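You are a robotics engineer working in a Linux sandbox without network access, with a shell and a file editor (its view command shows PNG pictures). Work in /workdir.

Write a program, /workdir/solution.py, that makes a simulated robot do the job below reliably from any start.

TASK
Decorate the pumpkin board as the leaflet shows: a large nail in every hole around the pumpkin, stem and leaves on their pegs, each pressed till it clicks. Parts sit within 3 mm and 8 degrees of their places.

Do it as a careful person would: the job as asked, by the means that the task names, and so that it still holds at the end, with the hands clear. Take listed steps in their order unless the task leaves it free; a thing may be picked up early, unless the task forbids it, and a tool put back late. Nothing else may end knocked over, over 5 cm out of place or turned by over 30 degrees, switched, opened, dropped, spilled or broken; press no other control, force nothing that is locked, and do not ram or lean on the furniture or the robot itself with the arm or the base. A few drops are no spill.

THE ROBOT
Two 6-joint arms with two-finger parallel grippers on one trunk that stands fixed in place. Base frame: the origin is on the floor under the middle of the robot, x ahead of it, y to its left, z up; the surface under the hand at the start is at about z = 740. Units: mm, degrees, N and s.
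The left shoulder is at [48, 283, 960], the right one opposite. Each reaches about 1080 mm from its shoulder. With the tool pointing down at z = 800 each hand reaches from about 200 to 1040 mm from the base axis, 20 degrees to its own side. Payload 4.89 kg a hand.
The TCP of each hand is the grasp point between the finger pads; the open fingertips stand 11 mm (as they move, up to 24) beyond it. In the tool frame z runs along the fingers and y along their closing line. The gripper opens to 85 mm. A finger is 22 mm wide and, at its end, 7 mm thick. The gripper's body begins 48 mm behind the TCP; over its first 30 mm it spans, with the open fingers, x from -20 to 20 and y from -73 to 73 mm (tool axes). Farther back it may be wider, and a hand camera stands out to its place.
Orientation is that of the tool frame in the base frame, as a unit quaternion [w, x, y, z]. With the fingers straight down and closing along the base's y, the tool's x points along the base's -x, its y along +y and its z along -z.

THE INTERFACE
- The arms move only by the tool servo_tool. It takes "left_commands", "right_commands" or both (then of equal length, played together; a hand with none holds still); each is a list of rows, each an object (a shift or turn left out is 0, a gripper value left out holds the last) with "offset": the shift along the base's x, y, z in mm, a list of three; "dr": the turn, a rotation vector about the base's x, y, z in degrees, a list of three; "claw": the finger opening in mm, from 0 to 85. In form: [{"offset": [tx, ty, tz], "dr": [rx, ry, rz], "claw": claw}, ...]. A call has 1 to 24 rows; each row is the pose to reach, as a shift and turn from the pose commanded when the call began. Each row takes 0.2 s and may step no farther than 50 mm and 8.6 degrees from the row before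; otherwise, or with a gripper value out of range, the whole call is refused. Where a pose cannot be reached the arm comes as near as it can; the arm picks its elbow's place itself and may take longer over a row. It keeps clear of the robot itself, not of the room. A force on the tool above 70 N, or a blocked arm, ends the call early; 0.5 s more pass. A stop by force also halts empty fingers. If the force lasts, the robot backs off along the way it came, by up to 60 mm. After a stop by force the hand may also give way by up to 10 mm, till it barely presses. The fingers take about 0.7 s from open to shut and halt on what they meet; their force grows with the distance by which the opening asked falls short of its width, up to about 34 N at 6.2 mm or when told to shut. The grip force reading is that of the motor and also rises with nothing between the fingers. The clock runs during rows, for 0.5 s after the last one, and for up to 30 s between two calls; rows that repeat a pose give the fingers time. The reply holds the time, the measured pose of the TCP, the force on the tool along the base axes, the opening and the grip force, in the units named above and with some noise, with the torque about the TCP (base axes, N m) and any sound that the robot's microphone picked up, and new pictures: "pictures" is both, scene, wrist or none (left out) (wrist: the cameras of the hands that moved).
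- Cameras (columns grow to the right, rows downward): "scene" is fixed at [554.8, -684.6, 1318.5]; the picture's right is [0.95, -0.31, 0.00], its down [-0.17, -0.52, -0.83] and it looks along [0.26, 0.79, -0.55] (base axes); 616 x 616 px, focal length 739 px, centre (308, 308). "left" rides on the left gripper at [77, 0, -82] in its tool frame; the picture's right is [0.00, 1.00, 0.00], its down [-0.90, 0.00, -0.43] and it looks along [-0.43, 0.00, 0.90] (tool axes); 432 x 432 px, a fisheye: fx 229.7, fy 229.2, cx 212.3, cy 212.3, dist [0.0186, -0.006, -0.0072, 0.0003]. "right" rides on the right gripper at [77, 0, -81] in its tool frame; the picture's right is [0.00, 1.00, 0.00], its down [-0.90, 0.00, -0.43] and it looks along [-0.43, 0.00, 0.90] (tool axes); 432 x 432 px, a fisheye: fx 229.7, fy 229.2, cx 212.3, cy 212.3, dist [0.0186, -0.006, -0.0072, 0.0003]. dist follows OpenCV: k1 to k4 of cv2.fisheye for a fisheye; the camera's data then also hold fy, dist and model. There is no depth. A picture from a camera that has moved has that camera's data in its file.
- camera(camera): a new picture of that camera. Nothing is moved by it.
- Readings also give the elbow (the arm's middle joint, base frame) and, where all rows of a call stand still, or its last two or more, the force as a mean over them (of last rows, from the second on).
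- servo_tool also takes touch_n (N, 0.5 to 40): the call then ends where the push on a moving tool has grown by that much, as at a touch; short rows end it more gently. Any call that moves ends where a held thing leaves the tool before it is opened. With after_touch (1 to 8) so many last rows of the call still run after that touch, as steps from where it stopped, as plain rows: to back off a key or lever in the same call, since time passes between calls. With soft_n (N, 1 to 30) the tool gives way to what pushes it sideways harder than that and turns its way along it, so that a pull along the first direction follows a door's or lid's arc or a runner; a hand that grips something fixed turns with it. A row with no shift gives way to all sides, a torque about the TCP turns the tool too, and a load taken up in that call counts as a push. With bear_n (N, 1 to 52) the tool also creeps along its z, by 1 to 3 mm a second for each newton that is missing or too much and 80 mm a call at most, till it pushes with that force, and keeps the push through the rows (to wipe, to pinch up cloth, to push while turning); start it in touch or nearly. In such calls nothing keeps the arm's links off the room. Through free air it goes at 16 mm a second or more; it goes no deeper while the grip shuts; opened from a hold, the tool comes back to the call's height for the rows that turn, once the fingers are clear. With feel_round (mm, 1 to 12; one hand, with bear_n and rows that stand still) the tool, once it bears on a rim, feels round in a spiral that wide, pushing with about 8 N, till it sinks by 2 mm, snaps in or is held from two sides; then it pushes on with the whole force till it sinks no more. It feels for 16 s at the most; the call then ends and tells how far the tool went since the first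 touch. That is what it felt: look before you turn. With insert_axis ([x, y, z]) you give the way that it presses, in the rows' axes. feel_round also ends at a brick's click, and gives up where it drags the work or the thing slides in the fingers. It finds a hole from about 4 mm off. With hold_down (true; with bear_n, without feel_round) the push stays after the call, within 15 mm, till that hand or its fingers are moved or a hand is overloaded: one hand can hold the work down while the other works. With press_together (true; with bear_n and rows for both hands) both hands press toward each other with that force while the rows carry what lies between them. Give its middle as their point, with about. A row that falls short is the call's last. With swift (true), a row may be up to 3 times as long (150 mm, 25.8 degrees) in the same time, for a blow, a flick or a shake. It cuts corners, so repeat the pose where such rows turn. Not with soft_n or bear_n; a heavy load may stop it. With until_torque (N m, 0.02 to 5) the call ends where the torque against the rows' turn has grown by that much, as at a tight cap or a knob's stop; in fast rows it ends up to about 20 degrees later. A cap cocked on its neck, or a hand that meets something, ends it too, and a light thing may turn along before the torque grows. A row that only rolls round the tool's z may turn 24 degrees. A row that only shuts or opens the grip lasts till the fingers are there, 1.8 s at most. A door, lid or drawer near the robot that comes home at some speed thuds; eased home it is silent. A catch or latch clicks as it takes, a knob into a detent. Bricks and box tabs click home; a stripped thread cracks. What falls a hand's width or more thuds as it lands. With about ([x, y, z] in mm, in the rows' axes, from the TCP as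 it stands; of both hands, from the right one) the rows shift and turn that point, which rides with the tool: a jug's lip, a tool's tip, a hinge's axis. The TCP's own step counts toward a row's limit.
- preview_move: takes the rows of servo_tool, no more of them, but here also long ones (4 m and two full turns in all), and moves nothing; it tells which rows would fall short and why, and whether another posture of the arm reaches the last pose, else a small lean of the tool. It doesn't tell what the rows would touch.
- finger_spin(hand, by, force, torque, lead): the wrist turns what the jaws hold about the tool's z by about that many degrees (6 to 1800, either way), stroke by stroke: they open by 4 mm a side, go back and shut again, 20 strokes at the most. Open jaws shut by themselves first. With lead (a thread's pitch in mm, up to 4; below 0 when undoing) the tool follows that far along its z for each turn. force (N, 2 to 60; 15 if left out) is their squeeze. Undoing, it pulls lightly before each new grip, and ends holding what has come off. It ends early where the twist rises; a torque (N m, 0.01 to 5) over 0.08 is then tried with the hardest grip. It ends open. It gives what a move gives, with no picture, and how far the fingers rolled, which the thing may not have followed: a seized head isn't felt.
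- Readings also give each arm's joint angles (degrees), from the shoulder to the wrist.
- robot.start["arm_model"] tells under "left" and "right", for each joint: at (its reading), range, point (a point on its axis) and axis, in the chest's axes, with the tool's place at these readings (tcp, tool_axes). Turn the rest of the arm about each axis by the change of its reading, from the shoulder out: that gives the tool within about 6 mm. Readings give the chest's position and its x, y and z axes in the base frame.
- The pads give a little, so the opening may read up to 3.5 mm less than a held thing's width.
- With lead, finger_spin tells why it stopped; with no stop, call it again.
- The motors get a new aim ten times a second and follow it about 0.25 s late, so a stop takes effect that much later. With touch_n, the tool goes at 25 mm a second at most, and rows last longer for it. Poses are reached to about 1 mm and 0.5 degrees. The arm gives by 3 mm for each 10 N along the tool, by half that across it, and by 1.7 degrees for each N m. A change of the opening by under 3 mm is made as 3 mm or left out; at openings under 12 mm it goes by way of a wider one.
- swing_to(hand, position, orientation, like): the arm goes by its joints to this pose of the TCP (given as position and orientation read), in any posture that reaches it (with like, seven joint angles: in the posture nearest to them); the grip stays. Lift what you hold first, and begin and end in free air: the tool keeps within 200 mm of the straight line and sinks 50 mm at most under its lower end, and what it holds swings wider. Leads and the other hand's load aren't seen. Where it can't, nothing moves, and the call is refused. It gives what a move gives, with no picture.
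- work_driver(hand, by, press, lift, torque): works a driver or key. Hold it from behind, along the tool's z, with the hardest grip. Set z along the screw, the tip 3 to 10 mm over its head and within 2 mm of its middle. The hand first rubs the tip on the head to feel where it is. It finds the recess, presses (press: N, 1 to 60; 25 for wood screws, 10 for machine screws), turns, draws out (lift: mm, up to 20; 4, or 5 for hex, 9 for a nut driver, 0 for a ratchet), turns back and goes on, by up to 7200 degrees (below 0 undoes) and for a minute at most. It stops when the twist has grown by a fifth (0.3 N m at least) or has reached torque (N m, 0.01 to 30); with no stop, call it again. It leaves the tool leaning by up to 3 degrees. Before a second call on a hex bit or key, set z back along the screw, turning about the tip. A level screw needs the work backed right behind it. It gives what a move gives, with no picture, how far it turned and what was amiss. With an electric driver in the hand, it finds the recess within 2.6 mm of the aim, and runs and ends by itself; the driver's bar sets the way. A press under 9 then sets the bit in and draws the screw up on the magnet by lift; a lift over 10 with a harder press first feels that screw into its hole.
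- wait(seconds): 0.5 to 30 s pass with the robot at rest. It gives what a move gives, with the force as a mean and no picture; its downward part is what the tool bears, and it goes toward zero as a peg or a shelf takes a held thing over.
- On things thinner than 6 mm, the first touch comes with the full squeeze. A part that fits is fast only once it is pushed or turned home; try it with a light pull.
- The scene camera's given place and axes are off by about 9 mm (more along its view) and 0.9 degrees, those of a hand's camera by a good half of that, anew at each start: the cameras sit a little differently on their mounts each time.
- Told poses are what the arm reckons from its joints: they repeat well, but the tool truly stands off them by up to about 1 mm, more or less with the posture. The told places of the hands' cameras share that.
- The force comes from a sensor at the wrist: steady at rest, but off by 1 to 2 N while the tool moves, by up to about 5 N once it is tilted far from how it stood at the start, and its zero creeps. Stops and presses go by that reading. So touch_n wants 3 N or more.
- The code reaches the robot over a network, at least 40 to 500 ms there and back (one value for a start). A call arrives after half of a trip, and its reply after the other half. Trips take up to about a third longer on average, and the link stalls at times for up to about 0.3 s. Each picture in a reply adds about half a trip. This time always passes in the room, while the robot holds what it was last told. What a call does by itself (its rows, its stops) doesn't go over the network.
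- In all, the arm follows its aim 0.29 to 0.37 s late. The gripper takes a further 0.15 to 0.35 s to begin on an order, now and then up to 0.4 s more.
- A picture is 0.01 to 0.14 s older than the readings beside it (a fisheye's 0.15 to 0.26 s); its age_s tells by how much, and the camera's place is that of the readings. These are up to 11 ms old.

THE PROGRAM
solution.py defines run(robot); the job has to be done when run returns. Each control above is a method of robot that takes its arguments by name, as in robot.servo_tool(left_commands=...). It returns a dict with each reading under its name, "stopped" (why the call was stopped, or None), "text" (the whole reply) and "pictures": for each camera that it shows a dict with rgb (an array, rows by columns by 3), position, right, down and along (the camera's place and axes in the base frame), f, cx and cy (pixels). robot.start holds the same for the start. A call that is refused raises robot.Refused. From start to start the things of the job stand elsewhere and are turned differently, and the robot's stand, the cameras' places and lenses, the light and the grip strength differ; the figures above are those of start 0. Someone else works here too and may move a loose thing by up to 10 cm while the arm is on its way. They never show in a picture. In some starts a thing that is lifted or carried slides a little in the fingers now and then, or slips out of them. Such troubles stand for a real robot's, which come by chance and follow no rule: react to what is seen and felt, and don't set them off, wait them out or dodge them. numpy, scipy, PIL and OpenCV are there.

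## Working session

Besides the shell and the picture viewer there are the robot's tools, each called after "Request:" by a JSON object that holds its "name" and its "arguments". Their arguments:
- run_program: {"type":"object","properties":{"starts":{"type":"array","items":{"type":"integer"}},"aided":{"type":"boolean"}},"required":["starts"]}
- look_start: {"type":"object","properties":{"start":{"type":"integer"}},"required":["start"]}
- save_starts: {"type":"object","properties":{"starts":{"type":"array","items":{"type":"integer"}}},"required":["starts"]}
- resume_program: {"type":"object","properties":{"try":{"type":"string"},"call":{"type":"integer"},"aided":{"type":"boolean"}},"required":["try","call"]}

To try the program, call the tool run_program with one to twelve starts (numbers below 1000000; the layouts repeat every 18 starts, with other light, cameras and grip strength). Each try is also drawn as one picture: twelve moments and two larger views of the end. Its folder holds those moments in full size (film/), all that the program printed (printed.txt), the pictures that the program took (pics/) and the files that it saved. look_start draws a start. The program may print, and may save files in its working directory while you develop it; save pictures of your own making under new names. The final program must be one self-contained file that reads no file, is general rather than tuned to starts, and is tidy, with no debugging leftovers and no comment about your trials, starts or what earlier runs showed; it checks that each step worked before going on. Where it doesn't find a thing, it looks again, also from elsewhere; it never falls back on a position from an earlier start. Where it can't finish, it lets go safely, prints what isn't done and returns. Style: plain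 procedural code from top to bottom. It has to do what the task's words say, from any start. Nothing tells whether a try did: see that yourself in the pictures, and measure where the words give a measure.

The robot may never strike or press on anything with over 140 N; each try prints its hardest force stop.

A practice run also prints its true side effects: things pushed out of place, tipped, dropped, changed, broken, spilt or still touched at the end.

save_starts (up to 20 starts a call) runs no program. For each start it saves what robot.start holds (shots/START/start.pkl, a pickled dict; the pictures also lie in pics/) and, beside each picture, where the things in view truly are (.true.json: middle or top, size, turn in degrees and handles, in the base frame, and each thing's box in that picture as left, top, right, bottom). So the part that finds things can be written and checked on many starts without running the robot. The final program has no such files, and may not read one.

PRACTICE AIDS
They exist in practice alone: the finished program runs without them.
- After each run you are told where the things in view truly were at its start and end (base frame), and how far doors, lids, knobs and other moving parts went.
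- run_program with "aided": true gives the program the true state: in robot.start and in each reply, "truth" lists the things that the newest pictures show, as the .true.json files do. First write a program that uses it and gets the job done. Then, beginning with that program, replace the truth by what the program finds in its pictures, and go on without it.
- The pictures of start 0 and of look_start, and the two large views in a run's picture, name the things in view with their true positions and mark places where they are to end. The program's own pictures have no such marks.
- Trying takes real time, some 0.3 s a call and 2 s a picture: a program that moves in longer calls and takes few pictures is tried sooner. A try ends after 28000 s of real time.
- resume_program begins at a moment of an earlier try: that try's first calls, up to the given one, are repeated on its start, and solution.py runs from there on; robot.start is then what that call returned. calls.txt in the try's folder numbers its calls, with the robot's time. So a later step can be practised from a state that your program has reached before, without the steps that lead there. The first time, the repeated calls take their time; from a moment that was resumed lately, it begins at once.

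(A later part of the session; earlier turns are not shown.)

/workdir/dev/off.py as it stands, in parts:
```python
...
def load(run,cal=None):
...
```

```bash
cd /workdir && cat src/50_things.py
```

```text
# ---------------------------------------------------------------- finding the parts and the nails

def part_outline(name):
    """The part's outline, anticlockwise, about its hole and in the axes that it has on the board."""
    if name == 'stem':
        return STEM_CORNERS - PEGS[name]
    base, tip = LEAF_ENDS[name] - PEGS[name]
    spine = np.linspace(base, tip, len(LEAF_HALF_WIDTHS))
    across = LEAF_HALF_WIDTHS[:, None] * along(heading_of(tip - base) + 90)
    return np.r_[spine - across, (spine + across)[-2:0:-1]]


def part_likeness(name, hue):
    red, yellow = hue[..., 0], hue[..., 1]
    if name == 'yellow leaf':
        return np.clip((yellow - 0.55) / 0.2, 0, 1) * (red > 0.08) * (red < 0.5)
    if name == 'green leaf':
        return np.clip((yellow - 0.12) / 0.15, 0, 1) * (red < 0.03)
    return np.clip((red + yellow - 0.1) / 0.12, 0, 1) * (red > 0.4 * yellow) * (red < 0.6)


def find_part(name, pics, points):
    """The part as a dict of its pose, the height that it lies on and whether it leans on something; or None."""
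    flat = supports()
    support = lookup(flat, points)
    hue, _ = hue_mosaic(pics, points, support + PART_THICK)
    blocks = np.zeros(CELLS, np.float32)
    for pose in S['blocks']:
        paint(blocks, placed(pose, BLOCK), 1, 4)
    likeness = part_likeness(name, hue) * ((lookup(blocks, points) == 0) | (name != 'stem'))
    allowed = lookup(S['foreign'], points) == 0
    outline = part_outline(name)
    for _ in range(3):
        pose, score = match_outline(likeness, allowed, points, outline, np.arange(0, 360, 8.0))
        if score < 0.45:
            return None
        foot = float(lookup(flat, placed(pose, outline.mean(0))))
        near = sorted(pics, key=lambda pic: -view_weight(pic, at_height(pose, S['table'][pic['hand']])))[:3]
        fits = [(*fit_outline(near, outline, start, foot + lift, PART_THICK, 3), lift)
                for start in part_starts(name, pose) for lift in (0, 5)]
        fitted, agreement, lift = max(fits, key=lambda fit: fit[1])
        if agreement > 0.45 or agreement > 0.3 and score > 0.7:
            return dict(name=name, pose=fitted, foot=foot, stance='lying', leaning=lift > 0 or agreement < 0.7, score=1.0, lead=1.0)
        allowed &= np.linalg.norm(points - placed(pose, outline.mean(0)), axis=-1) > 20
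    return None


def part_starts(name, pose):
    """The pose itself and, since a leaf looks much the same both ways round, its reverse."""
    middle = part_outline(name).mean(0)
    reverse = np.r_[placed(pose, 2 * middle), pose[2] + 180]
    return [pose] if name == 'stem' else [pose, reverse]


def surface_kinds():
    """Labels each cell by the even ground that a lying nail would show against; 0 where there is none."""
    kinds = (grown(S['others'], 2) < 12).astype(np.uint8)
    kinds[:, :int(S['front'] - CORNER[0]) + 25] = 0
    board = S['board']
    for pose, outline, kind in [(board, BOARD_HALF * SQUARE, 2)] + [(pose, BLOCK, 4) for pose in S['blocks']]:
        paint(kinds, placed(pose, outline), 0, 2 if kind == 2 else 1)
        paint(kinds, placed(pose, outline - 3 * np.sign(outline)), kind)
    for y in PLANK_LINES:
        paint(kinds, placed(board, SQUARE * [BOARD_HALF, 1] + [0, y]), 0)
    paint(kinds, placed(board, PUMPKIN + 1.2 * PUMPKIN_NORMALS), 0)
    paint(kinds, placed(board, PUMPKIN - 2.2 * PUMPKIN_NORMALS), 3)
    for hole in HOLES:
        paint(kinds, placed(board, hole + 3.8 * along(np.arange(0, 360, 30))), 0)
    for name, peg in PEGS.items():
        paint(kinds, placed(board, peg + part_outline(name)), 0, 5)
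    for part in S['loose']:
        if part['name'] in PEGS and part['score'] > SURE:
            paint(kinds, placed(part['pose'], part_outline(part['name'])), 0, 2)
    return kinds


def relief(pics, points, step, kinds, flat):
    """Fine light and dark marks at the points (x, y, height over the table), and where they are seen."""
    total, weight = np.zeros(points.shape[:2], np.float32), np.zeros(points.shape[:2], np.float32)
    for pic in pics:
        table = S['table'][pic['hand']]
        near = np.maximum(*(np.abs(points[..., k] - pic['place'][k]) for k in (0, 1))) < 1.1 * (pic['place'][2] - table)
        if not near.any():
            continue
        window = ndimage.find_objects(near.astype(np.uint8))[0]
        spots = points[window] + table * UP
        sight = (pic['place'] - spots) / (pic['place'][2] - spots[..., 2:])
        rise = points[window][..., 2:]
        kind = lookup(kinds, spots)
        ground = lookup(flat, spots)
        usable = visible(pic, spots) & (lookup(kinds, spots - sight * (rise - ground[..., None])) == kind)
        usable &= lookup(flat, spots + sight * np.maximum(BOARD_THICK + 1.5 - rise, 0)) <= ground
        warmth = hue_at(pic, spots).sum(-1)
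        usable &= (warmth < 0.3) | (kind == 4)
        light = np.log(np.maximum(sample(pic, spots, pic['grey'], cv2.INTER_CUBIC), 0) + 25)
        level = np.where(kind == 4, -warmth, light + 1.5 * warmth * (kind == 1))
        marks = np.zeros_like(level)
        for value in np.unique(kind[kind > 0]):
            mask = (usable & (kind == value)).astype(np.float32)
            around, share = (cv2.GaussianBlur(a, (0, 0), 6 / step) for a in (level * mask, mask))
            marks += mask * (level - around / (share + 1e-6))
        w = view_weight(pic, spots) * usable * (kind > 0)
        total[window] += w * marks
        weight[window] += w
    return total / np.maximum(weight, 0.03), (weight > 0.015).astype(np.float32)


def shifted(image, step, s, t=0.0):
    """The image as it is s mm along its rows and t mm down its columns from each pixel."""
    shift = np.array([[1, 0, -s / step], [0, 1, -t / step]], np.float32)
    return cv2.warpAffine(image, shift, image.shape[::-1])


def ridges(marks, step, length):
    """How much brighter than both its sides a streak of this length along the rows is."""
    line = cv2.GaussianBlur(marks, (0, 0), sigmaX=0.3 * length / step, sigmaY=0.5 / step)
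    return line - np.maximum(shifted(line, step, 0, 3.2), shifted(line, step, 0, -3.2))


def shank_strength(marks, step):
    """How well a streak of a nail's length, and no longer, lies along the rows about each pixel."""
    ridge = ridges(marks, step, 9)
    pieces = np.array([shifted(ridge, step, s) for s in (-11, -4, 4, 11)])
    beyond = np.maximum(shifted(ridge, step, -28), 0) + np.maximum(shifted(ridge, step, 28), 0)
    return 0.5 * (pieces.min(0) + pieces.mean(0)) - 0.35 * beyond


PATCH = grid(np.zeros(2), 40, 0.5)[60:-60]


def nail_looks():
    """A lying nail's shank, head, cast shadow and halo over PATCH, for light from all round."""
    def drawn(outline, blur):
        image = np.zeros(PATCH.shape[:2], np.float32)
        corners = (outline - [HEAD_BACK, 0] - PATCH[0, 0]) * 8 - 0.5
        large = cv2.fillPoly(cv2.resize(image, None, fx=4, fy=4), [np.round(corners + 2).astype(np.int32)], 1)
        return cv2.GaussianBlur(cv2.resize(large, image.shape[::-1], interpolation=cv2.INTER_AREA), (0, 0), 2 * blur)

    shank = np.array([(0, -1.3), (NAIL_LENGTH - 3, -1.3), (NAIL_LENGTH, 0), (NAIL_LENGTH - 3, 1.3), (0, 1.3)])
    heights = HEAD_RADIUS - shank[:, :1] * np.tan(np.radians(NAIL_SLOPE))
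    rim = HEAD_RADIUS * along(np.arange(0, 360, 20.0))
    body, head = drawn(shank, 0.6), drawn(SQUARE * [0.8, 5.2], 0.6)
    aside = 1 - np.clip(body + head, 0, 1)
    halo = -(drawn(shank * [1, 2], 2.5) * np.linspace(1.3, 0, PATCH.shape[1]) + drawn(rim, 2.5)) * aside
    looks = []
    for light in [length * along(bearing) for length in (0.5, 1.0) for bearing in range(0, 360, 30)]:
        disc = (HEAD_RADIUS + rim[:, :1]) * light + rim * [0, 1] + np.sign(rim[:, :1] * light[0]) * [0.7, 0]
        cast = np.maximum(drawn(shank * [1, 1.3] + heights * light, 1.0), drawn(disc, 1.0))
        looks.append([body, head, -cast * aside, halo])
    return np.array(looks, np.float32)


NAIL_LOOKS = nail_looks()
SHANK_HEIGHTS = np.clip(3.4 - PATCH[..., 0] * np.tan(np.radians(NAIL_SLOPE)), 1.2, HEAD_RADIUS)


def nail_patch(pics, pose, foot, ground, height):
    """The marks about a nail's pose and on its level, and where they are seen."""
    points = placed(pose, PATCH)
    marks, seen = relief(pics, at_height(points, foot + height), 0.5, *ground)
    level = lookup(ground[1], points) == foot
    return marks * level, seen * level


def straighten(marks, pose):
    """Moves the pose onto the streak that the patch shows."""
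    s, t = np.arange(-15, 15.1, 3.0), np.arange(-3, 3.1, 0.5)
    ridge = np.maximum(ridges(marks, 0.5, 5), 0)[np.ix_(20 + (2 * t).astype(int), 80 + (2 * s).astype(int))]
    share = np.maximum(ridge - 0.5 * ridge.max(0), 0) + 1e-9
    slope, offset = np.polyfit(s, t @ share / share.sum(0), 1, w=np.sqrt(ridge.max(0) + 1e-3))
    return np.r_[placed(pose, [0, offset]), pose[2] + np.degrees(np.arctan(slope))]


def head_strength(marks, seen):
    """For each column of the patch, how clearly a head's rim lies across the middle row."""
    line = cv2.GaussianBlur(marks, (0, 0), 1.1)
    bar = seen * (line - np.maximum(shifted(line, 0.5, 2.8), shifted(line, 0.5, -2.8)))
    arms = np.array([bar[rows].sum(0) / (seen[rows].sum(0) + 1) for rows in (np.s_[11:16], np.s_[25:30])])
    return np.clip(0.5 * (arms.min(0) + arms.mean(0)), 0, 0.1)


def slide_to_head(marks, seen, heads, pose):
    """Moves the pose along the streak to where a nail, rather than endless stripes, best explains the patch."""
    shifts, shares = np.arange(-16, 17, 2), []
    for shift in shifts:
        window = np.s_[:, 16 + shift:PATCH.shape[1] - 24 + shift]
        w, looks = seen[window], NAIL_LOOKS[..., 16:-24]
        data, model = (w * (a - (w * a).sum(-1, keepdims=True) / (w.sum(-1, keepdims=True) + 1e-6))
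                       for a in (np.clip(marks[window], -0.3, 0.3), looks))
        data, model = data.ravel(), model.reshape(len(looks), 4, -1)
        overlap = model @ data
        amounts = np.linalg.solve(model @ model.transpose(0, 2, 1) + np.diag([0.5, 4, 2, 20]), overlap[..., None])[..., 0]
        explained = (amounts * overlap).sum(1) * (amounts[:, 2] + amounts[:, 3] > 0)
        shares.append(explained.max() / (data @ data + 0.012 ** 2 * len(data)) + 3 * heads[39 + shift:46 + shift].max())
    k = int(np.clip(np.argmax(shares), 1, len(shifts) - 2))
    a, b, c = shares[k - 1:k + 2]
    shift = shifts[k] / 2 + np.clip(0.5 * (a - c) / min(a - 2 * b + c, -1e-9), -1, 1)
    return np.r_[placed(pose, [shift, 0]), pose[2]], max(shares)


def fit_lying_nail(pics, pose, foot, ground):
    """Refines a nail's pose, finds which end is the head, and tells how sure it is of the nail and of that end."""
    def patch_at(at, height):
        return nail_patch(pics, at, foot, ground, height)

    pose = straighten(patch_at(pose, 3.4)[0], pose)
    heads, reverse = head_strength(*patch_at(pose, 8.0)), pose + [0, 0, 180]
    fits = [slide_to_head(*patch_at(start, SHANK_HEIGHTS), ends, start) for start, ends in ((pose, heads), (reverse, heads[::-1]))]
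    pose = max(fits, key=lambda fit: fit[1])[0]
    pose = straighten(patch_at(pose, SHANK_HEIGHTS)[0], pose)
    marks, seen = patch_at(pose, SHANK_HEIGHTS)
    pose, share = slide_to_head(marks, seen, head_strength(*patch_at(pose, 8.0)), pose)
    strength = shank_strength(marks, 0.5)[19:22, 76:85].max()
    flanked = min(seen[14:18, 46:90].mean(), seen[23:27, 46:90].mean())
    lead = abs(fits[0][1] - fits[1][1])
    plainness = min(strength / 0.08, 1) * min(0.5 + 2 * lead, 1) if foot else min(0.4 + strength / 0.08, 1)
    score = share * plainness * min(0.3 + 1.5 * flanked, 1)
    return dict(name='nail', pose=pose, foot=foot, stance='lying', score=score, lead=lead)


def turned_views(images, points, headings):
    """For each heading, the pose of a frame that has it along its rows, and the images in that frame."""
    step, size = points[0, 1, 0] - points[0, 0, 0], int(np.hypot(*points.shape[:2]))
    middle = (points[0, 0] + points[-1, -1]) / 2
    for heading in headings:
        frame = np.r_[placed(np.r_[middle, heading], np.full(2, -step * size / 2)), heading]
        back = np.c_[along(heading), along(heading + 90), (frame[:2] - points[0, 0]) / step]
        yield frame, [cv2.warpAffine(image, back, (size, size), flags=cv2.INTER_LINEAR | cv2.WARP_INVERSE_MAP) for image in images]


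def nails_by_streaks(pics, points, ground):
    """Nails that show as light streaks on even ground."""
    marks = relief(pics, at_height(points, lookup(ground[1], points) + 3.4), 1.0, *ground)[0]
    peaks = []
    for frame, (turned,) in turned_views([marks], points, np.arange(0, 180, 6.0)):
        score = shank_strength(turned, 1.0)
        for row, column in np.argwhere((score == cv2.dilate(score, np.ones((7, 21)))) & (score > 0.012)):
            peaks.append((score[row, column], np.r_[placed(frame, [column, row]), frame[2]]))
    nails, tried = [], []
    for _, pose in sorted(peaks, key=lambda peak: -peak[0]):
        if len(tried) < 100 and not any(same_streak(pose, other) for other in tried):
            tried.append(pose)
            near = sorted(pics, key=lambda pic: -view_weight(pic, at_height(pose, S['table'][pic['hand']])))
            nails.append(fit_lying_nail(near[:8], pose, float(lookup(ground[1], pose)), ground))
    return nails


def edge_field(pics, points, height, kinds):
    """The edges over the board's plain parts, as cosine and sine of twice their normal's heading, and where they are seen."""
    total, weight = 0, 0
    for pic in pics:
        spots = at_height(points, board_top(pic['hand']) + height)
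        behind = spots + (spots - pic['place']) * height / (pic['place'][2] - spots[..., 2:])
        level = np.log(np.maximum(sample(pic, spots, pic['grey'], cv2.INTER_CUBIC), 0) + 25)
        down, right = np.gradient(cv2.GaussianBlur(level, (0, 0), 0.7), 0.5)
        w = view_weight(pic, spots) * np.isin(lookup(kinds, behind), (2, 3))
        total += w * (right + 1j * down) ** 2 / (right ** 2 + down ** 2 + 0.04 ** 2)
        weight += w
    field = total / np.maximum(weight, 0.03)
    return np.dstack([field.real, field.imag, np.minimum(weight / 0.03, 1)]).astype(np.float32)


def nails_by_edges(pics, points, kinds):
    """Nails on the board's white, where they are no lighter than the ground and only their edges show."""
    def mean_over(field, normal, length, width):
        box = cv2.blur(field, (2 * length + 1, 2 * width + 1))
        return box[..., :2] @ along(2 * normal).astype(np.float32) / np.maximum(box[..., 2], 0.6)

    rims = np.concatenate([placed(S['board'], peg + part_outline(name)) for name, peg in PEGS.items()])
    white = points[lookup(kinds, points) == 2]
    if len(white) < 400:
        return []
    points = np.stack(np.meshgrid(*(np.arange(low - 5, high + 5, 0.5) for low, high in zip(white.min(0), white.max(0)))), -1)
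    fields = [edge_field(pics, points, height, kinds) for height in (3.4, 7.0)]
    nails = []
    for frame, (low, high) in turned_views(fields, points, np.arange(0, 180, 4.0)):
        sides, bars = mean_over(low, frame[2] + 90, 15, 1), mean_over(high, frame[2], 3, 2)
        pieces = np.array([shifted(sides, 0.5, s, t) for s in (-9, 9) for t in (-1.4, 1.4)])
        beyond = np.maximum(sum(shifted(sides, 0.5, s, t) for s in (-30, 30) for t in (-1.4, 1.4)), 0)
        shank = 0.5 * (pieces.min(0) + pieces.mean(0)) - 0.15 * beyond
        heads = np.array([shifted(bars, 0.5, s, -3.7) + shifted(bars, 0.5, s, 3.7) for s in (-HEAD_BACK, HEAD_BACK)]) / 2
        score = shank + 0.6 * np.clip(heads.max(0), -0.2, shank) - 0.08
        for row, column in np.argwhere((score == cv2.dilate(score, np.ones((15, 41)))) & (score > 0.15)):
            ends = heads[:, row, column]
            pose = np.r_[placed(frame, [column / 2, row / 2]), frame[2] + 180 * ends.argmax()]
            if (lookup(kinds, placed(pose, np.linspace((-19, 0), (19, 0), 20))) == 2).mean() > 0.2:
                in_shade = np.linalg.norm(rims - pose[:2], axis=1).min() < 18
                nails.append(dict(name='nail', pose=pose, foot=BOARD_THICK, stance='lying', lead=np.ptp(ends),
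                                  score=score[row, column] - 0.2 * in_shade))
    return nails


def upright_strength(pics, spot, foot):
    """How clearly most near views show a thin upright streak over the spot."""
    strengths = []
    for pic in sorted(pics, key=lambda pic: np.linalg.norm(pic['place'] - at_height(spot, S['table'][pic['hand']])))[:8]:
        sight = spot - pic['place'][:2]
        across = spot + np.arange(-5, 5.1, 0.5)[:, None] * along(heading_of(sight) + 90)
        plane = np.array([at_height(across, S['table'][pic['hand']] + foot + height) for height in range(16, 36)])
        if np.linalg.norm(sight) > 25 and visible(pic, plane).all():
            level = np.log(sample(pic, plane, pic['grey']) + 25).reshape(4, 5, -1).mean(1)
            sides = np.array([level[:, 7:14] - level[:, :7], level[:, 7:14] - level[:, 14:]])
            strengths.append(np.median(np.maximum(sides.min(0), -sides.max(0)), 0).max())
    return np.percentile(strengths, 35) if len(strengths) > 1 else 0.0


def nails_on_their_heads(pics, points, ground):
    """Nails that have fallen and stand tip up: a disc on the ground, with a streak over it."""
    down, right = np.gradient(relief(pics, at_height(points, lookup(ground[1], points) + 1), 1.0, *ground)[0])
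    rims = np.sort([shifted(c * right + s * down, 1.0, 5.3 * c, 5.3 * s) for c, s in along(np.arange(0, 360, 22.5)).tolist()], 0)
    discs = np.maximum(rims[2:8].mean(0), -rims[-8:-2].mean(0)) / 0.08
    nails = []
    for row, column in np.argwhere((discs == cv2.dilate(discs, np.ones((9, 9)))) & (discs > 0.35)):
        spot = points[row, column]
        foot = float(lookup(ground[1], spot))
        score = min(discs[row, column], upright_strength(pics, spot, foot) / 0.14, 0.9)
        nails.append(dict(name='nail', pose=np.r_[spot, 0], foot=foot, stance='upended', score=score, lead=1.0))
    return nails


def find_loose_nails(pics, points, least=0.25):
    """The loose nails as dicts of pose (middle, heading from head to tip), foot, stance and score, the surest first."""
    ground = surface_kinds(), supports(1)
    nails = (nails_by_streaks(pics, points, ground) + nails_by_edges(pics, points, ground[0])
             + nails_on_their_heads(pics, points, ground))
    nails = sorted((nail for nail in nails if nail['score'] > least), key=lambda nail: -nail['score'])
    kept = []
    for nail in nails:
        if not any(same_nail(nail['pose'], other['pose']) for other in kept):
            kept.append(nail)
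    return kept


def same_streak(a, b):
    gap = placed(np.r_[0, 0, -b[2]], a[:2] - b[:2])
    return abs(gap[0]) < 26 and abs(gap[1]) < 4 or np.linalg.norm(gap) < 8


def same_nail(a, b):
    """Whether two poses lie on one streak, share their head, or overlap at their upper ends."""
    upper = np.linspace((-HEAD_BACK, 0), (5, 0), 13)
    gaps = np.linalg.norm(placed(a, upper)[:, None] - placed(b, upper), axis=-1)
    return same_streak(a, b) or gaps[0, 0] < 7 or gaps.min() < 3


def find_standing_nails(pics):
    """Nails that stand in a block: their heads hide the wood in every view."""
    nails = []
    r = np.linalg.norm(grid(np.zeros(2), 9, 0.5), axis=-1)
    disc, ring = ((mask / mask.sum()).astype(np.float32) for mask in (r < HEAD_RADIUS - 0.5, (r > 6.5) & (r < 9)))
    for pose in S['blocks']:
        local = grid(np.zeros(2), 76, 0.5)[76:-76]
        points = placed(pose, local)
        total, weight = np.zeros(local.shape[:2]), np.zeros(local.shape[:2])
        for pic in pics:
            top = board_top(pic['hand'])
            spots = at_height(points, top + NAIL_STANDS)
            behind = pic['place'] + (spots - pic['place']) * (pic['place'][2] - top) / (pic['place'][2] - spots[..., 2:])
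            inside = np.abs(placed(np.r_[0, 0, -pose[2]], behind[..., :2] - pose[:2])) < BLOCK[2] - 2
            w = view_weight(pic, spots) * inside.all(-1)
            total += w * np.clip(hue_at(pic, spots).sum(-1) / 0.18 - 0.7, 0, 1)
            weight += w
        wood = np.where(weight > 0.01, total / (weight + 1e-9), 1).astype(np.float32)
        score = cv2.filter2D(wood, -1, ring) - cv2.filter2D(wood, -1, disc)
        for row, column in np.argwhere((score == ndimage.maximum_filter(score, 25)) & (score > 0.55)):
            nails.append(dict(name='nail', pose=np.r_[points[row, column], 0], foot=BOARD_THICK, stance='standing',
                              score=score[row, column], lead=1.0))
    return nails
```

```bash
cd /workdir && cat src/40_map.py; cat dev/hook.py dev/tail.py dev/tail_pull.py dev/tail_drop.py; cat dev/u1.py dev/sum.sh dev/ed.py; ls runs runs/* | head -80
```

```text
# ---------------------------------------------------------------- the table and what stands on it

CORNER, CELLS = np.array([280.0, -780.0]), (1600, 1000)
TALL, WALL, LEAFLET_LEAN = 270.0, 2000.0, 27.0


def cells(step):
    """The middle of every step-th cell of the table's map, which has one cell to the mm."""
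    return np.stack(np.meshgrid(np.arange(0, CELLS[1], step), np.arange(0, CELLS[0], step)), -1) + CORNER


def enlarge(layer, step):
    shift = np.array([[step, 0, 0], [0, step, 0]], np.float32)
    return cv2.warpAffine(layer.astype(np.float32), shift, CELLS[::-1], borderMode=cv2.BORDER_REPLICATE)


def lookup(layer, points):
    k = np.round(np.asarray(points)[..., :2] - CORNER).astype(int)
    return layer[np.clip(k[..., 1], 0, CELLS[0] - 1), np.clip(k[..., 0], 0, CELLS[1] - 1)]


def paint(layer, outline, value, margin=0):
    points = [np.round((outline - CORNER) * 16).astype(np.int32)]
    cv2.fillPoly(layer, points, value, shift=4)
    if margin:
        cv2.polylines(layer, points, True, value, 2 * margin, shift=4)


def grown(layer, radius):
    return cv2.dilate(layer, cv2.getStructuringElement(cv2.MORPH_ELLIPSE, (2 * radius + 1, 2 * radius + 1)))


def learn_table_hue(hand, pics):
    """The table is the bluest large thing in view; all hues are measured from it."""
    hues = np.concatenate([pic['hue'][::4, ::4][pic['clear'][::4, ::4] > 0] for pic in pics])
    S['table hue'][hand] = np.median(hues[hues.sum(1) < np.median(hues.sum(1))], 0)


def hue_at(pic, points):
    return sample(pic, points, pic['hue']) - S['table hue'][pic['hand']]


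def view_weight(pic, points):
    """Near views from straight above count most."""
    distance = np.linalg.norm(points - pic['place'], axis=-1)
    return visible(pic, points) * (distance / 200) ** -4 * (np.abs(pic['place'][2] - points[..., 2]) / distance) ** 6


def hue_mosaic(pics, points, height):
    total, weight = np.zeros(points.shape[:-1] + (2,)), np.zeros(points.shape[:-1])
    for pic in pics:
        near = np.linalg.norm(points - pic['place'][:2], axis=-1) < 1.5 * (pic['place'][2] - S['table'][pic['hand']])
        if near.any():
            surface = at_height(points, S['table'][pic['hand']] + height)[near]
            w = view_weight(pic, surface) ** 2
            total[near] += w[:, None] * hue_at(pic, surface)
            weight[near] += w
    return (total / (weight[..., None] + 1e-30)).astype(np.float32), weight > 0


def carve(pics, bare, step):
    """For each cell, the height from which on some view shows the bare table behind it."""
    points = cells(step)
    covered = (lookup(bare, points) == 0) & (lookup(grown(bare, 120), points) > 0)
    levels = np.r_[np.arange(4, 60, 6.0), np.arange(64, TALL, 12.0)]
    column = np.repeat(points[covered][:, None], len(levels), 1)
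    free = np.zeros(column.shape[:2], bool)
    open_table = cv2.erode(bare, np.ones((5, 5)))
    for pic in pics:
        table = S['table'][pic['hand']]
        near = np.linalg.norm(column[:, 0] - pic['place'][:2], axis=1) < 420
        spots = at_height(column[near], table + levels)
        drop = pic['place'][2] - spots[..., 2:]
        behind = pic['place'] + (spots - pic['place']) * (pic['place'][2] - table) / np.maximum(drop, 1)
        free[near] |= (visible(pic, spots) & (drop[..., 0] > 20) & (lookup(open_table, behind) > 0)
                       & (hue_at(pic, spots).sum(-1) < 0.05))
    free = free[:, :-2] & free[:, 1:-1] & free[:, 2:]
    heights = np.where(lookup(bare, points) > 0, 0, TALL).astype(np.float32)
    heights[covered] = np.where(free.any(1), levels[free.argmax(1)], TALL)
    tall = grown(np.where(heights > 80, cv2.medianBlur(heights, 3), 0), 4)
    return enlarge(np.where(heights > 0, np.maximum(heights, tall), 0), step)


def match_outline(likeness, allowed, points, outline, yaws):
    """Where the outline best encloses the likeness, within the allowed cells: pose and score."""
    inside, outside = (likeness * allowed).astype(np.float32), likeness.astype(np.float32)
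    step = points[0, 1, 0] - points[0, 0, 0]
    half = int(np.linalg.norm(outline, axis=1).max() / step) + 6
    best = (np.zeros(3), -1.0)
    for yaw in yaws:
        body = np.zeros((2 * half + 1, 2 * half + 1), np.float32)
        corners = placed(np.array([0, 0, yaw]), outline) / step + half
        cv2.fillPoly(body, [np.round(corners * 16).astype(np.int32)], 1, shift=4)
        band = grown(body, round(8 / step)) - body
        body = cv2.erode(body, np.ones((2, 2)))
        score = cv2.filter2D(inside, -1, body / body.sum()) - cv2.filter2D(outside, -1, band / band.sum())
        row, column = np.unravel_index(score.argmax(), score.shape)
        if score[row, column] > best[1]:
            best = np.r_[points[row, column], yaw], score[row, column]
    return best


def fit_outline(pics, outline, pose, foot, thick, spacing, reaches=(4.0, 2.5, 1.5), tint=1.0):
    """Fits a flat coloured thing's silhouette; returns the pose and the share of its edge that agrees.

    With a tint of 1 only colour counts, so that shadows don't show; with less, brightness counts too.
    """
    points, normals = edge_points(outline, spacing)
    for reach in reaches:
        where, out = placed(pose, points), placed(np.r_[0, 0, pose[2]], normals)
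        targets, in_view = [], 0
        for pic in pics:
            facing = ((pic['place'][:2] - where) * out).sum(1) > 0
            z = S['table'][pic['hand']] + foot + np.where(facing, 0, thick)
            balance = np.exp(S['table hue'][pic['hand']])
            pale = mixed(pic, (-0.5 * tint / balance[0], -0.5 * tint, balance[1]))
            offset, rise = edge_offsets(pic, pale, where, out, z[:, None], reach)
            in_view += np.isfinite(rise).sum()
            good = np.flatnonzero(np.nan_to_num(rise) > 4)
            targets.append((good, where[good] + offset[good, None] * out[good], np.where(facing[good], 0.6, 1.0)))
        index, target, weight = (np.concatenate(column) for column in zip(*targets))
        if len(index) < 8:
            return pose, 0.0
        start = pose
        fit = least_squares(lambda p: np.r_[weight * ((placed(p, points[index]) - target) * out[index]).sum(1),
                                            0.05 * (p - start)], pose, loss='cauchy', f_scale=0.25 * reach)
        pose = fit.x
    return pose, (np.abs(fit.fun[:-3]) < 0.8).sum() / in_view


def find_blocks(pics, heights):
    """The flat wooden blocks, which are as thick as the board."""
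    points = cells(3)
    hue, _ = hue_mosaic(pics, points, BOARD_THICK)
    wood, allowed = np.clip(hue.sum(-1) / 0.1 - 1.2, 0, 1), lookup(heights, points) < 130
    blocks = []
    for _ in range(4):
        pose, score = match_outline(wood, allowed, points, BLOCK, np.arange(0, 180, 6.0))
        if score < 0.45:
            break
        near = sorted(pics, key=lambda pic: np.linalg.norm(pic['place'][:2] - pose[:2]))[:8]
        pose, agreement = fit_outline(near, BLOCK, pose, 0, BOARD_THICK, 8, (6.0, 3.0, 2.0))
        if agreement > 0.5:
            blocks.append(pose)
        allowed &= np.linalg.norm(points - pose[:2], axis=-1) > 60
    return blocks


def slabs():
    """The board and the blocks, each as its pose and outline."""
    return [(S['board'], BOARD_HALF * SQUARE)] + [(pose, BLOCK) for pose in S['blocks']]


def lean_leaflet(heights):
    """No view gets behind the leaflet, so it is mapped as a wall; it truly leans back from its foot."""
    first = int(S['board'][0] - CORNER[0])
    tall = heights[:, first:] >= TALL - 1
    foot = first + tall.argmax(1)
    labels, _ = ndimage.label(tall.any(1) & (np.abs(foot - foot[int(S['board'][1] - CORNER[1])]) < 20))
    rows = labels == labels[int(S['board'][1] - CORNER[1])]
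    if 330 < rows.sum() < 520:
        depth = np.arange(CELLS[1]) - np.percentile(foot[rows], 20) + 6
        region = np.ix_(ndimage.binary_dilation(rows, iterations=25), depth > -20)
        heights[region] = np.minimum(heights[region], np.maximum(depth[depth > -20], 0) / np.tan(np.radians(LEAFLET_LEAN)))


def table_edges(bare):
    """The map's columns of the table's front and back edges and the row of its left edge; walls stand at the last two."""
    rows = bare[bare.any(1)]
    fronts, backs = rows.argmax(1), CELLS[1] - rows[:, ::-1].argmax(1)
    front = int(np.median(fronts))
    left = np.percentile(CELLS[0] - bare[::-1, front + 40:front + 540].argmax(0), 35)
    return front, int(np.median(backs[backs >= np.percentile(backs, 80)])), int(left)


def map_table(pics):
    """Maps the table's extent, the blocks, and the height of everything that isn't part of the job."""
    hue, seen = hue_mosaic(pics, cells(2), 0)
    covered = ((cv2.GaussianBlur(hue.sum(-1), (0, 0), 1) > 0.06) | ~seen).astype(np.uint8)
    covered = enlarge(cv2.morphologyEx(covered, cv2.MORPH_OPEN, np.ones((4, 4))), 2)
    labels, _ = ndimage.label(covered < 0.5)
    bare = (labels == 1 + np.bincount(labels.ravel())[1:].argmax()).astype(np.uint8)
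    paint(bare, placed(S['board'], BOARD_HALF * SQUARE), 0)
    heights = carve(pics, bare, 4)
    S['blocks'] = find_blocks(pics, heights)
    for pose, outline in slabs():
        paint(heights, placed(pose, outline), 0, 22)
    lean_leaflet(heights)
    front, back, left = table_edges(bare)
    S['front'], S['left'] = CORNER + (front, left)
    heights[:, :front + 27] = 0
    heights[left + 5:] = heights[:, back + 5:] = WALL
    S['others'] = heights
    S['foreign'] = cv2.morphologyEx((heights > 0).astype(np.uint8), cv2.MORPH_OPEN,
                                    cv2.getStructuringElement(cv2.MORPH_ELLIPSE, (55, 55)))


def supports(margin=0):
    """The height of the flat surface under each cell: the table, the board or a block."""
    layer = np.zeros(CELLS, np.float32)
    for pose, outline in slabs():
        paint(layer, placed(pose, outline), BOARD_THICK, margin)
    return layer


# ---- dev only
import pickle, time, traceback
np.set_printoptions(precision=2, suppress=True, linewidth=200)
LOG=[]
_call=call
def call(name, **kw):
    r=_call(name,**kw); S['n']=S.get('n',0)+1
    extra=[l[:260] for l in r['text'].split('\n') if not l.startswith(('stops so far','left_','right_','time','chest','left joints','right joints')) and l.strip()]
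    if name=='camera':
        h=kw['camera']; pic=dict(r['pictures'][h]); pic['rgb']=np.asarray(pic['rgb'],np.uint8); pic['cam']=h; pic['n']=S['n']
        import inspect; pic['tag']='/'.join(f.function for f in inspect.stack()[2:5])
        pic['state']={k:v for k,v in S['reading'].items() if k not in ('pictures','arm_model','truth')}; pic['truth']=r.get('truth')
        pic['S']=pickle.dumps({k:S.get(k) for k in ('board','set','done','held','blocks','loose','note')})
        LOG.append(S['n'])
        with open('log.seq','ab') as f: pickle.dump(pic,f)
        open('notes.txt','w').write('\n'.join(NOTES)+'\n')
    else:
        extra=[l for l in extra if 'as much as was asked' not in l and not l.startswith('stops so far') and l!='heard: snap']
        if extra: note('TEXT',*extra)
    return r
NOTES=[]
def note(*a):
    NOTES.append(f"{S.get('n',0)} t{S['reading']['time']:.0f} "+' '.join(f'{x:.2f}' if isinstance(x,(float,np.floating)) else str(x) for x in a))
def dump():
    open('notes.txt','w').write('\n'.join(NOTES)+'\n')
    pickle.dump({k:v for k,v in S.items() if k not in ('robot','reading')},open('S.pkl','wb'))
_run=run
def run(robot):
    import resource
    t=time.process_time()
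    try: _run(robot)
    finally:
        dump(); print('cpu',round(time.process_time()-t),'MB',resource.getrusage(resource.RUSAGE_SELF).ru_maxrss//1024,'pics',len(LOG),'surveys',S.get('surveys'),'trouble',sum('TROUBLE' in n for n in NOTES))
def run(robot):
    S.update(robot=robot, reading=robot.start, clicked=False, told={}, pose={}, active=None, held=None, loose=[], search=[],
             set=[], done=[], calibrated=[], surveys=[], mount={hand: np.zeros(6) for hand in HANDS},
             table={hand: 740.0 for hand in HANDS}, **{'table hue': {}})
    for hand in HANDS: take_bearings(hand)
    for hand in HANDS: glide(hand, parked(hand))
    survey()
    nail=[t for t in S['loose'] if t['stance']=='standing'][0]
    hand='left'; activate(hand)
    block=min(S['blocks'], key=lambda pose: np.linalg.norm(pose[:2] - nail['pose'][:2]))
    def fz():
        r=call('wait',seconds=2.0); return r[hand+'_wrist_force']
    trials=[(0,0,0),(0,0,1),(0,2,0),(0,2,1),(60,0,0),(60,0,1),(60,-2,0),(60,-2,1),(-60,1,0),(-60,1,1),(-30,0,2)]
    for yaw,off,mode in trials:
        grip=[g for g in grips_for(nail) if g['yaw']==yaw%360][0]
        if not examine(hand,nail,look_before_grip(hand,nail,grip)): break
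        room,pose=obstacles(hand,nail,nail['foot']),grip_pose(hand,nail,grip)
        pose=moved(pose,np.r_[off*along(yaw+90),0])
        over=raised(pose,30)
        if not travel(hand,over,20,room): note('no way'); continue
        f0=fz(); lower(hand,30,6.0,3.0); w=set_fingers(hand,0); start=S['pose'][hand]
        b0,a0=fit_outline([look(hand)], BLOCK, block, 0, BOARD_THICK, 4, (6.0, 3.0, 2.0)); f1=fz()
        if mode==0: rise(hand,9,3.0)
        else:
            n=20 if mode==1 else 32
            strokes = [moved(start, np.r_[1.5 * along(170 * k), 0.45 * k]) for k in range(n)]
            follow(hand, np.r_[np.repeat(strokes, 3, 0), [raised(start, 9 if mode==1 else 16)] * 3])
        f2=fz(); b1,a1=fit_outline([look(hand)], BLOCK, b0, 0, BOARD_THICK, 4, (6.0, 3.0, 2.0))
        note('TRIAL',yaw,off,mode,'w',w,'f',f0,f1,f2,'b0',b0-block,a0,'b1',b1-b0,a1); print(NOTES[-1])
        if mode==2: rise(hand,20); look(hand); break
        lower(hand,S['pose'][hand][2]-start[2],6.0,1.0); note('back',S['pose'][hand][2]-start[2]); set_fingers(hand,20); rise(hand,30)
        block[:]=b0
_set_nail=set_nail
RNG=None
DROPPED=[]
def set_nail(hand,hole):
    global RNG
    if RNG is None: RNG=np.random.default_rng(int(abs(S['robot'].start['left_position'][0])*10))
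    if hole in (2,5,8,11,14) and hole not in DROPPED:
        DROPPED.append(hole)
        middle,yaw=over_pumpkin(hand,hole)
        kind=RNG.choice(['hole','hole','any','any','block'])
        if kind=='hole': spot,h=placed(S['board'],HOLES[hole])+5*along(RNG.uniform(0,360)),6
        elif kind=='any': spot,h=placed(S['board'],RNG.uniform(-115,115,2)),38
        else: spot,h=placed(S['blocks'][RNG.integers(len(S['blocks']))],RNG.uniform(-1,1,2)*[55,18]),12
        try: carry(hand,nail_pose(hand,spot,h,yaw))
        except RuntimeError: kind='middle'
        set_fingers(hand,20); note('FORCED DROP',kind,spot); lose(hand); rise(hand,25)
        raise RuntimeError('forced')
    _set_nail(hand,hole)
exec(open('/workdir/dev/off.py').read())
run=sys.argv[1]; ns=[int(a) for a in sys.argv[2:]]
L=read_log(run)
ims=[]
for n in ns:
    p=min(L,key=lambda p:abs(p['n']-n)); print(p['n'],p['tag'],p['state'][p['cam']+'_position'])
    im=np.ascontiguousarray(np.asarray(p['rgb']).copy()); cv2.putText(im,str(p['n']),(5,20),0,0.6,(255,0,0),2); ims.append(im)
mont(ims,min(3,len(ims)),size=540)
#!/bin/bash
# summary of a batch's notes
for d in /workdir/runs/$1_start*; do f=$d/notes.txt
 echo "== ${d##*/} relay $(grep -c 'GOAL.*False' $f) fetches $(grep -c GOAL $f) probes $(grep -c probe $f) press $(grep -c 'press touch' $f) doubt $(grep -c doubt $f) wiggled $(grep -c wiggled $f)"
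 grep -E "TROUBLE|TEXT|no plan|cannot|no way|search|FORCED" $f | cut -c1-150 | awk '{k=$3" "$4" "$5; c[k]++; if(c[k]<=3) print}' | head -${2:-14}
done
def sub(f,a,b):
    p='/workdir/src/'+f; s=open(p).read(); assert s.count(a)>=1,(f,a); open(p,'w').write(s.replace(a,b))
runs:
002_start7
003_start7
004_start7
005_start7
006_start7
007_start7
008_start7
009_start7
010_start0
010_start1
010_start2
010_start3
010_start4
010_start5
010_start6
010_start7
010_start8
011_start10
011_start11
011_start12
011_start13
011_start14
011_start15
011_start16
011_start17
011_start9
012_start2
012_start8
013_start7
014_start0
014_start1
014_start3
014_start4
014_start5
014_start6
015_start0
015_start11
015_start12
015_start15
015_start16
015_start3
015_start5
015_start6
016_start19
016_start20
016_start22
016_start23
016_start30
016_start33
017_start25
017_start26
017_start27
017_start28
017_start41
017_start48
018_start33
018_start48

runs/002_start7:
pics

runs/003_start7:
calls.txt
film
film.png
log.pkl
pics
printed.txt
solution.py

runs/004_start7:
calls.txt
film
film.png
log.pkl
pics
printed.txt
solution.py
```

```bash
cd /workdir && cat runs/018_start48/notes.txt | cut -c1-300 | tail -20; cat runs/018_start48/printed.txt | tail; ls runs/018_start48 runs/018_start48/film; tail -30 runs/018_start48/calls.txt | cut -c1-200; cat dev/off.py; ls shots shots/12 shots/12/pics
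```

```text
115 t229 SURVEY [('st', [919.0, -200.0, 76.0], 1.0), ('ye', [608.0, 81.0, 1.0], 1.0), ('gr', [895.0, 218.0, 274.0], 1.0), ('na', [969.0, -253.0, 288.0], 1.03), ('na', [612.0, 19.0, 205.0], 1.01), ('na', [792.0, 368.0, 204.0], 1.01), ('na', [516.0, 192.0, 149.0], 0.99), ('na', [635.0, 138.0, 222.0], 
120 t269 look nail [719.67 247.57   0.  ] 0.73 -> (array([719.67, 248.07,   0.  ]), 0.97, 1.0)
130 t288 TRIAL 0 0 0 w 10.70 f [0.8, -0.8, 0.4] [-3.3, 2.1, 3.7] [1.6, -0.6, -1.7] b0 [ 3.25  9.99 13.  ] 0.90 b1 [-8.73 -1.17  0.95] 0.69
131 t291 back 7.44
138 t300 look nail [719.67 248.07   0.  ] 0.97 -> (array([714.43, 245.65,   0.  ]), 0.99, 1.0)
146 t315 TEXT stopped in row 1 (left hand): the held thing left the tool; the commanded pose is now the measured one
  File "solution.py", line 1960, in run
    try: _run(robot)
         ~~~~^^^^^^^
  File "solution.py", line 1950, in run
    follow(hand, np.r_[np.repeat(strokes, 3, 0), [raised(start, 9 if mode==1 else 16)] * 3])
    ~~~~~~^^^^^^^^^^^^^^^^^^^^^^^^^^^^^^^^^^^^^^^^^^^^^^^^^^^^^^^^^^^^^^^^^^^^^^^^^^^^^^^^^^
  File "solution.py", line 1371, in follow
    raise RuntimeError(f'the {hand} hand was stopped on its way')
RuntimeError: the left hand was stopped on its way
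runs/018_start48:
S.pkl
calls.txt
film
film.png
log.seq
notes.txt
pics
printed.txt
solution.py

runs/018_start48/film:
00_0s.png
01_20s.png
02_39s.png
03_59s.png
04_81s.png
05_103s.png
06_122s.png
07_145s.png
08_178s.png
09_213s.png
10_275s.png
11_316s.png
117 266.5 s servo_tool
118 266.8 s camera
119 268.8 s servo_tool
120 269.1 s camera
121 271.2 s servo_tool
122 272.6 s servo_tool
123 275.4 s wait
124 278.6 s servo_tool
125 280.2 s servo_tool
126 280.5 s camera
127 283.6 s wait
128 285.6 s servo_tool
129 288.4 s wait
130 288.7 s camera
131 290.7 s servo_tool
132 292.3 s servo_tool
133 294.3 s servo_tool
134 295.9 s servo_tool
135 297.7 s servo_tool
136 298.1 s camera
137 300.0 s servo_tool
138 300.4 s camera
139 302.4 s servo_tool
140 303.8 s servo_tool
141 306.6 s wait
142 309.8 s servo_tool
143 311.4 s servo_tool
144 311.7 s camera
145 314.8 s wait
146 315.4 s servo_tool
# offline helpers
import glob,pickle,sys,time
for f in sorted(glob.glob('/workdir/src/[0-8]*.py')): exec(compile(open(f).read(),f,'exec'))
np.set_printoptions(precision=2, suppress=True, linewidth=200)
def pose_of(st,h):
    q=st[h+'_orientation']; return np.array(st[h+'_position'],float),Rotation.from_quat([q[1],q[2],q[3],q[0]]).as_matrix()
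def run_of(s): return f'010_start{s}' if s<9 else f'011_start{s}'
def load(run,cal=None):
    S['mount']={h:np.zeros(6) for h in HANDS}; S['table']={h:740.0 for h in HANDS}
    if cal: S['mount'],S['table'],S['board']=cal
    L=pickle.load(open(f'/workdir/runs/{run}/log.pkl','rb')); pics=[]; things=[]
    for p in L:
        for t in p.get('truth') or []:
            if not any(u['name']==t['name'] and np.linalg.norm(np.subtract(u['centre'],t['centre']))<2 for u in things): things.append(t)
        if p['cam'] in HANDS:
            q=prepare(p,p['cam'],*pose_of(p['state'],p['cam']),p['state'][p['cam']+'_opening']); q['tag']=p['tag']; pics.append(q)
    return pics,things
def mont(ims,cols,out='/workdir/v/a.png',size=None):
    ims=[np.clip(i,0,255).astype(np.uint8) for i in ims]
    ims=[np.dstack([i]*3) if i.ndim==2 else i[:,:,::-1] for i in ims]
    if size: ims=[cv2.resize(i,size if isinstance(size,tuple) else (size,size),interpolation=cv2.INTER_CUBIC) for i in ims]
    while len(ims)%cols: ims.append(np.zeros_like(ims[0]))
    cv2.imwrite(out,np.vstack([np.hstack(ims[i:i+cols]) for i in range(0,len(ims),cols)]))

def read_log(run):
    import os
    f=f'/workdir/runs/{run}/log.seq'
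    if not os.path.exists(f): return pickle.load(open(f'/workdir/runs/{run}/log.pkl','rb'))
    L=[]; f=open(f,'rb')
    while True:
        try: L.append(pickle.load(f))
        except EOFError: return L
shots:
0
1
10
11
12
13
14
15
16
17
2
3
4
5
6
7
8
9

shots/12:
pics
start.pkl

shots/12/pics:
000_left.json
000_left.png
000_left.true.json
000_right.json
000_right.png
000_right.true.json
000_scene.json
000_scene.png
000_scene.true.json
```

```bash
cd /workdir && python3 dev/u1.py 018_start48 120 125 130 135 140 144
```

```text
120 look_before_grip/run/run [702.2, 248.0, 827.0]
126 run/run/<module> [702.6, 247.9, 797.5]
130 run/run/<module> [702.4, 247.9, 806.6]
136 look_over/look_before_grip/run [807.5, 269.2, 840.1]
138 look_before_grip/run/run [701.9, 247.7, 827.7]
144 run/run/<module> [697.4, 245.8, 797.5]
```

View /workdir/v/a.png

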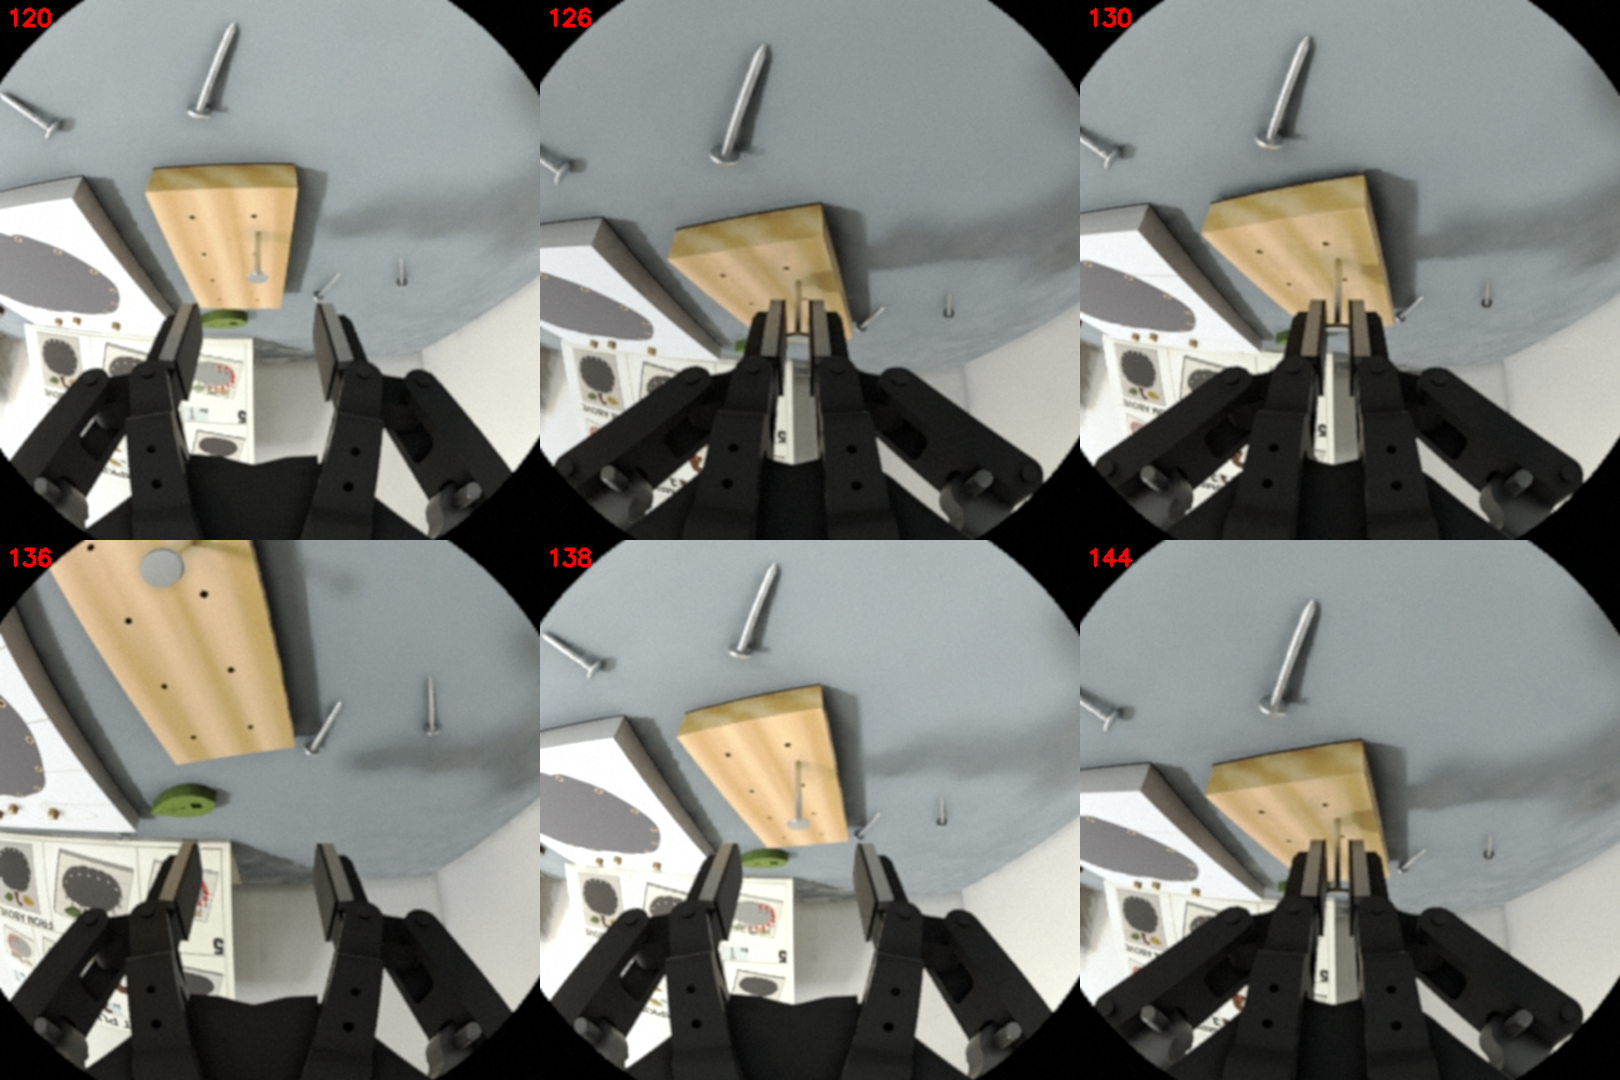

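```bash
cd /workdir && python3 - <<'E'
import json,glob
for s in (12,15):
  seen=[]
  for f in glob.glob(f'shots/{s}/pics/*.true.json'):
    d=json.load(open(f))
    d=d if isinstance(d,list) else d.get('things',d)
    for t in d:
        k=(t['name'],tuple(t.get('centre',[])))
        if k in seen: continue
        seen.append(k)
        if 'block' in t['name'] or t['centre'][2]>755 and 'nail' in t['name']: print(s,{k:v for k,v in t.items() if k!='box'})
E
grep -h -n "standing\|take left head -34\|take right head -34" runs/01[156]_start{12,15,30,33}/notes.txt 2>/dev/null | head -20
```

```text
12 {'name': 'large nail', 'centre': [720.0, 248.0, 767.0], 'size': [11.0, 11.0, 40.0], 'yaw': 66.0, 'tilt': 0, 'foot_top_z': [746.0, 787.0]}
15 {'name': 'large nail', 'centre': [772.0, 205.0, 766.0], 'size': [11.0, 11.0, 40.0], 'yaw': 50.0, 'tilt': 1, 'foot_top_z': [746.0, 786.0]}
68:301 t599 take left head -34.00 0 [-7.3  0.  20.6] touched False 0.00 [ 0.43 -0.03  0.74]
```

```bash
cd /workdir && for r in 015_start12 016_start30 017_start48 015_start15 016_start33; do echo == $r; grep -n -A7 -B2 "take .* head -34" runs/$r/notes.txt | cut -c1-170 | head -24; done; grep -c . runs/016_start30/notes.txt; tail -3 runs/016_start30/printed.txt runs/015_start12/printed.txt
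```

```text
== 015_start12
== 016_start30
== 017_start48
100-747 t1697 GOAL 4 left head -34.00 True
101-753 t1706 look nail [719.82 248.35   0.  ] 0.93 -> (array([719.82, 247.85,   0.  ]), 0.98, 1.0)
102:757 t1715 take left head -34.00 0 [-7.3  0.  20.6] touched False 0.00 [-0.14 -0.45 -0.23]
103-759 t1718 width 10.70 41.40
104-762 t1724 board [809.49  24.26 270.29]
105-765 t1730 TROUBLE RuntimeError('the nail has slipped') 
106-766 t1736 TEXT stopped in row 24 (left hand): the held thing left the tool; the commanded pose is now the measured one
107-766 t1736 TROUBLE RuntimeError('the left hand was stopped on its way') 
108-766 t1736 search [556.9  80.7]
109-777 t1750 search [719.82 247.85]
== 015_start15
== 016_start33
66-292 t586 GOAL 1 left head -34.00 True
67-297 t592 look nail [771.39 204.75   0.  ] 0.76 -> (array([770.44, 205.33,   0.  ]), 0.97, 1.0)
68:301 t599 take left head -34.00 0 [-7.3  0.  20.6] touched False 0.00 [ 0.43 -0.03  0.74]
69-303 t602 width 10.70 28.20
70-306 t607 board [793.98  13.38 271.24]
71-311 t615 nail 1 yaw -20.00 drop 0.54 True [0.13 0.01]
72-313 t619 probe (0, 0) 0.20 [-0.31  0.55]
73-316 t624 probe (1.8, 0) 4.50 [-0.35  0.12]
74-317 t629 pushed 12.60 [-0.06 -0.09] True [-3.3, -0.6, 16.0]
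75-319 t633 GOAL 2 left head 50.00 True
494grep: runs/015_start12/notes.txt: No such file or directory
grep: runs/015_start15/notes.txt: No such file or directory
tail: option used in invalid context -- 3
```

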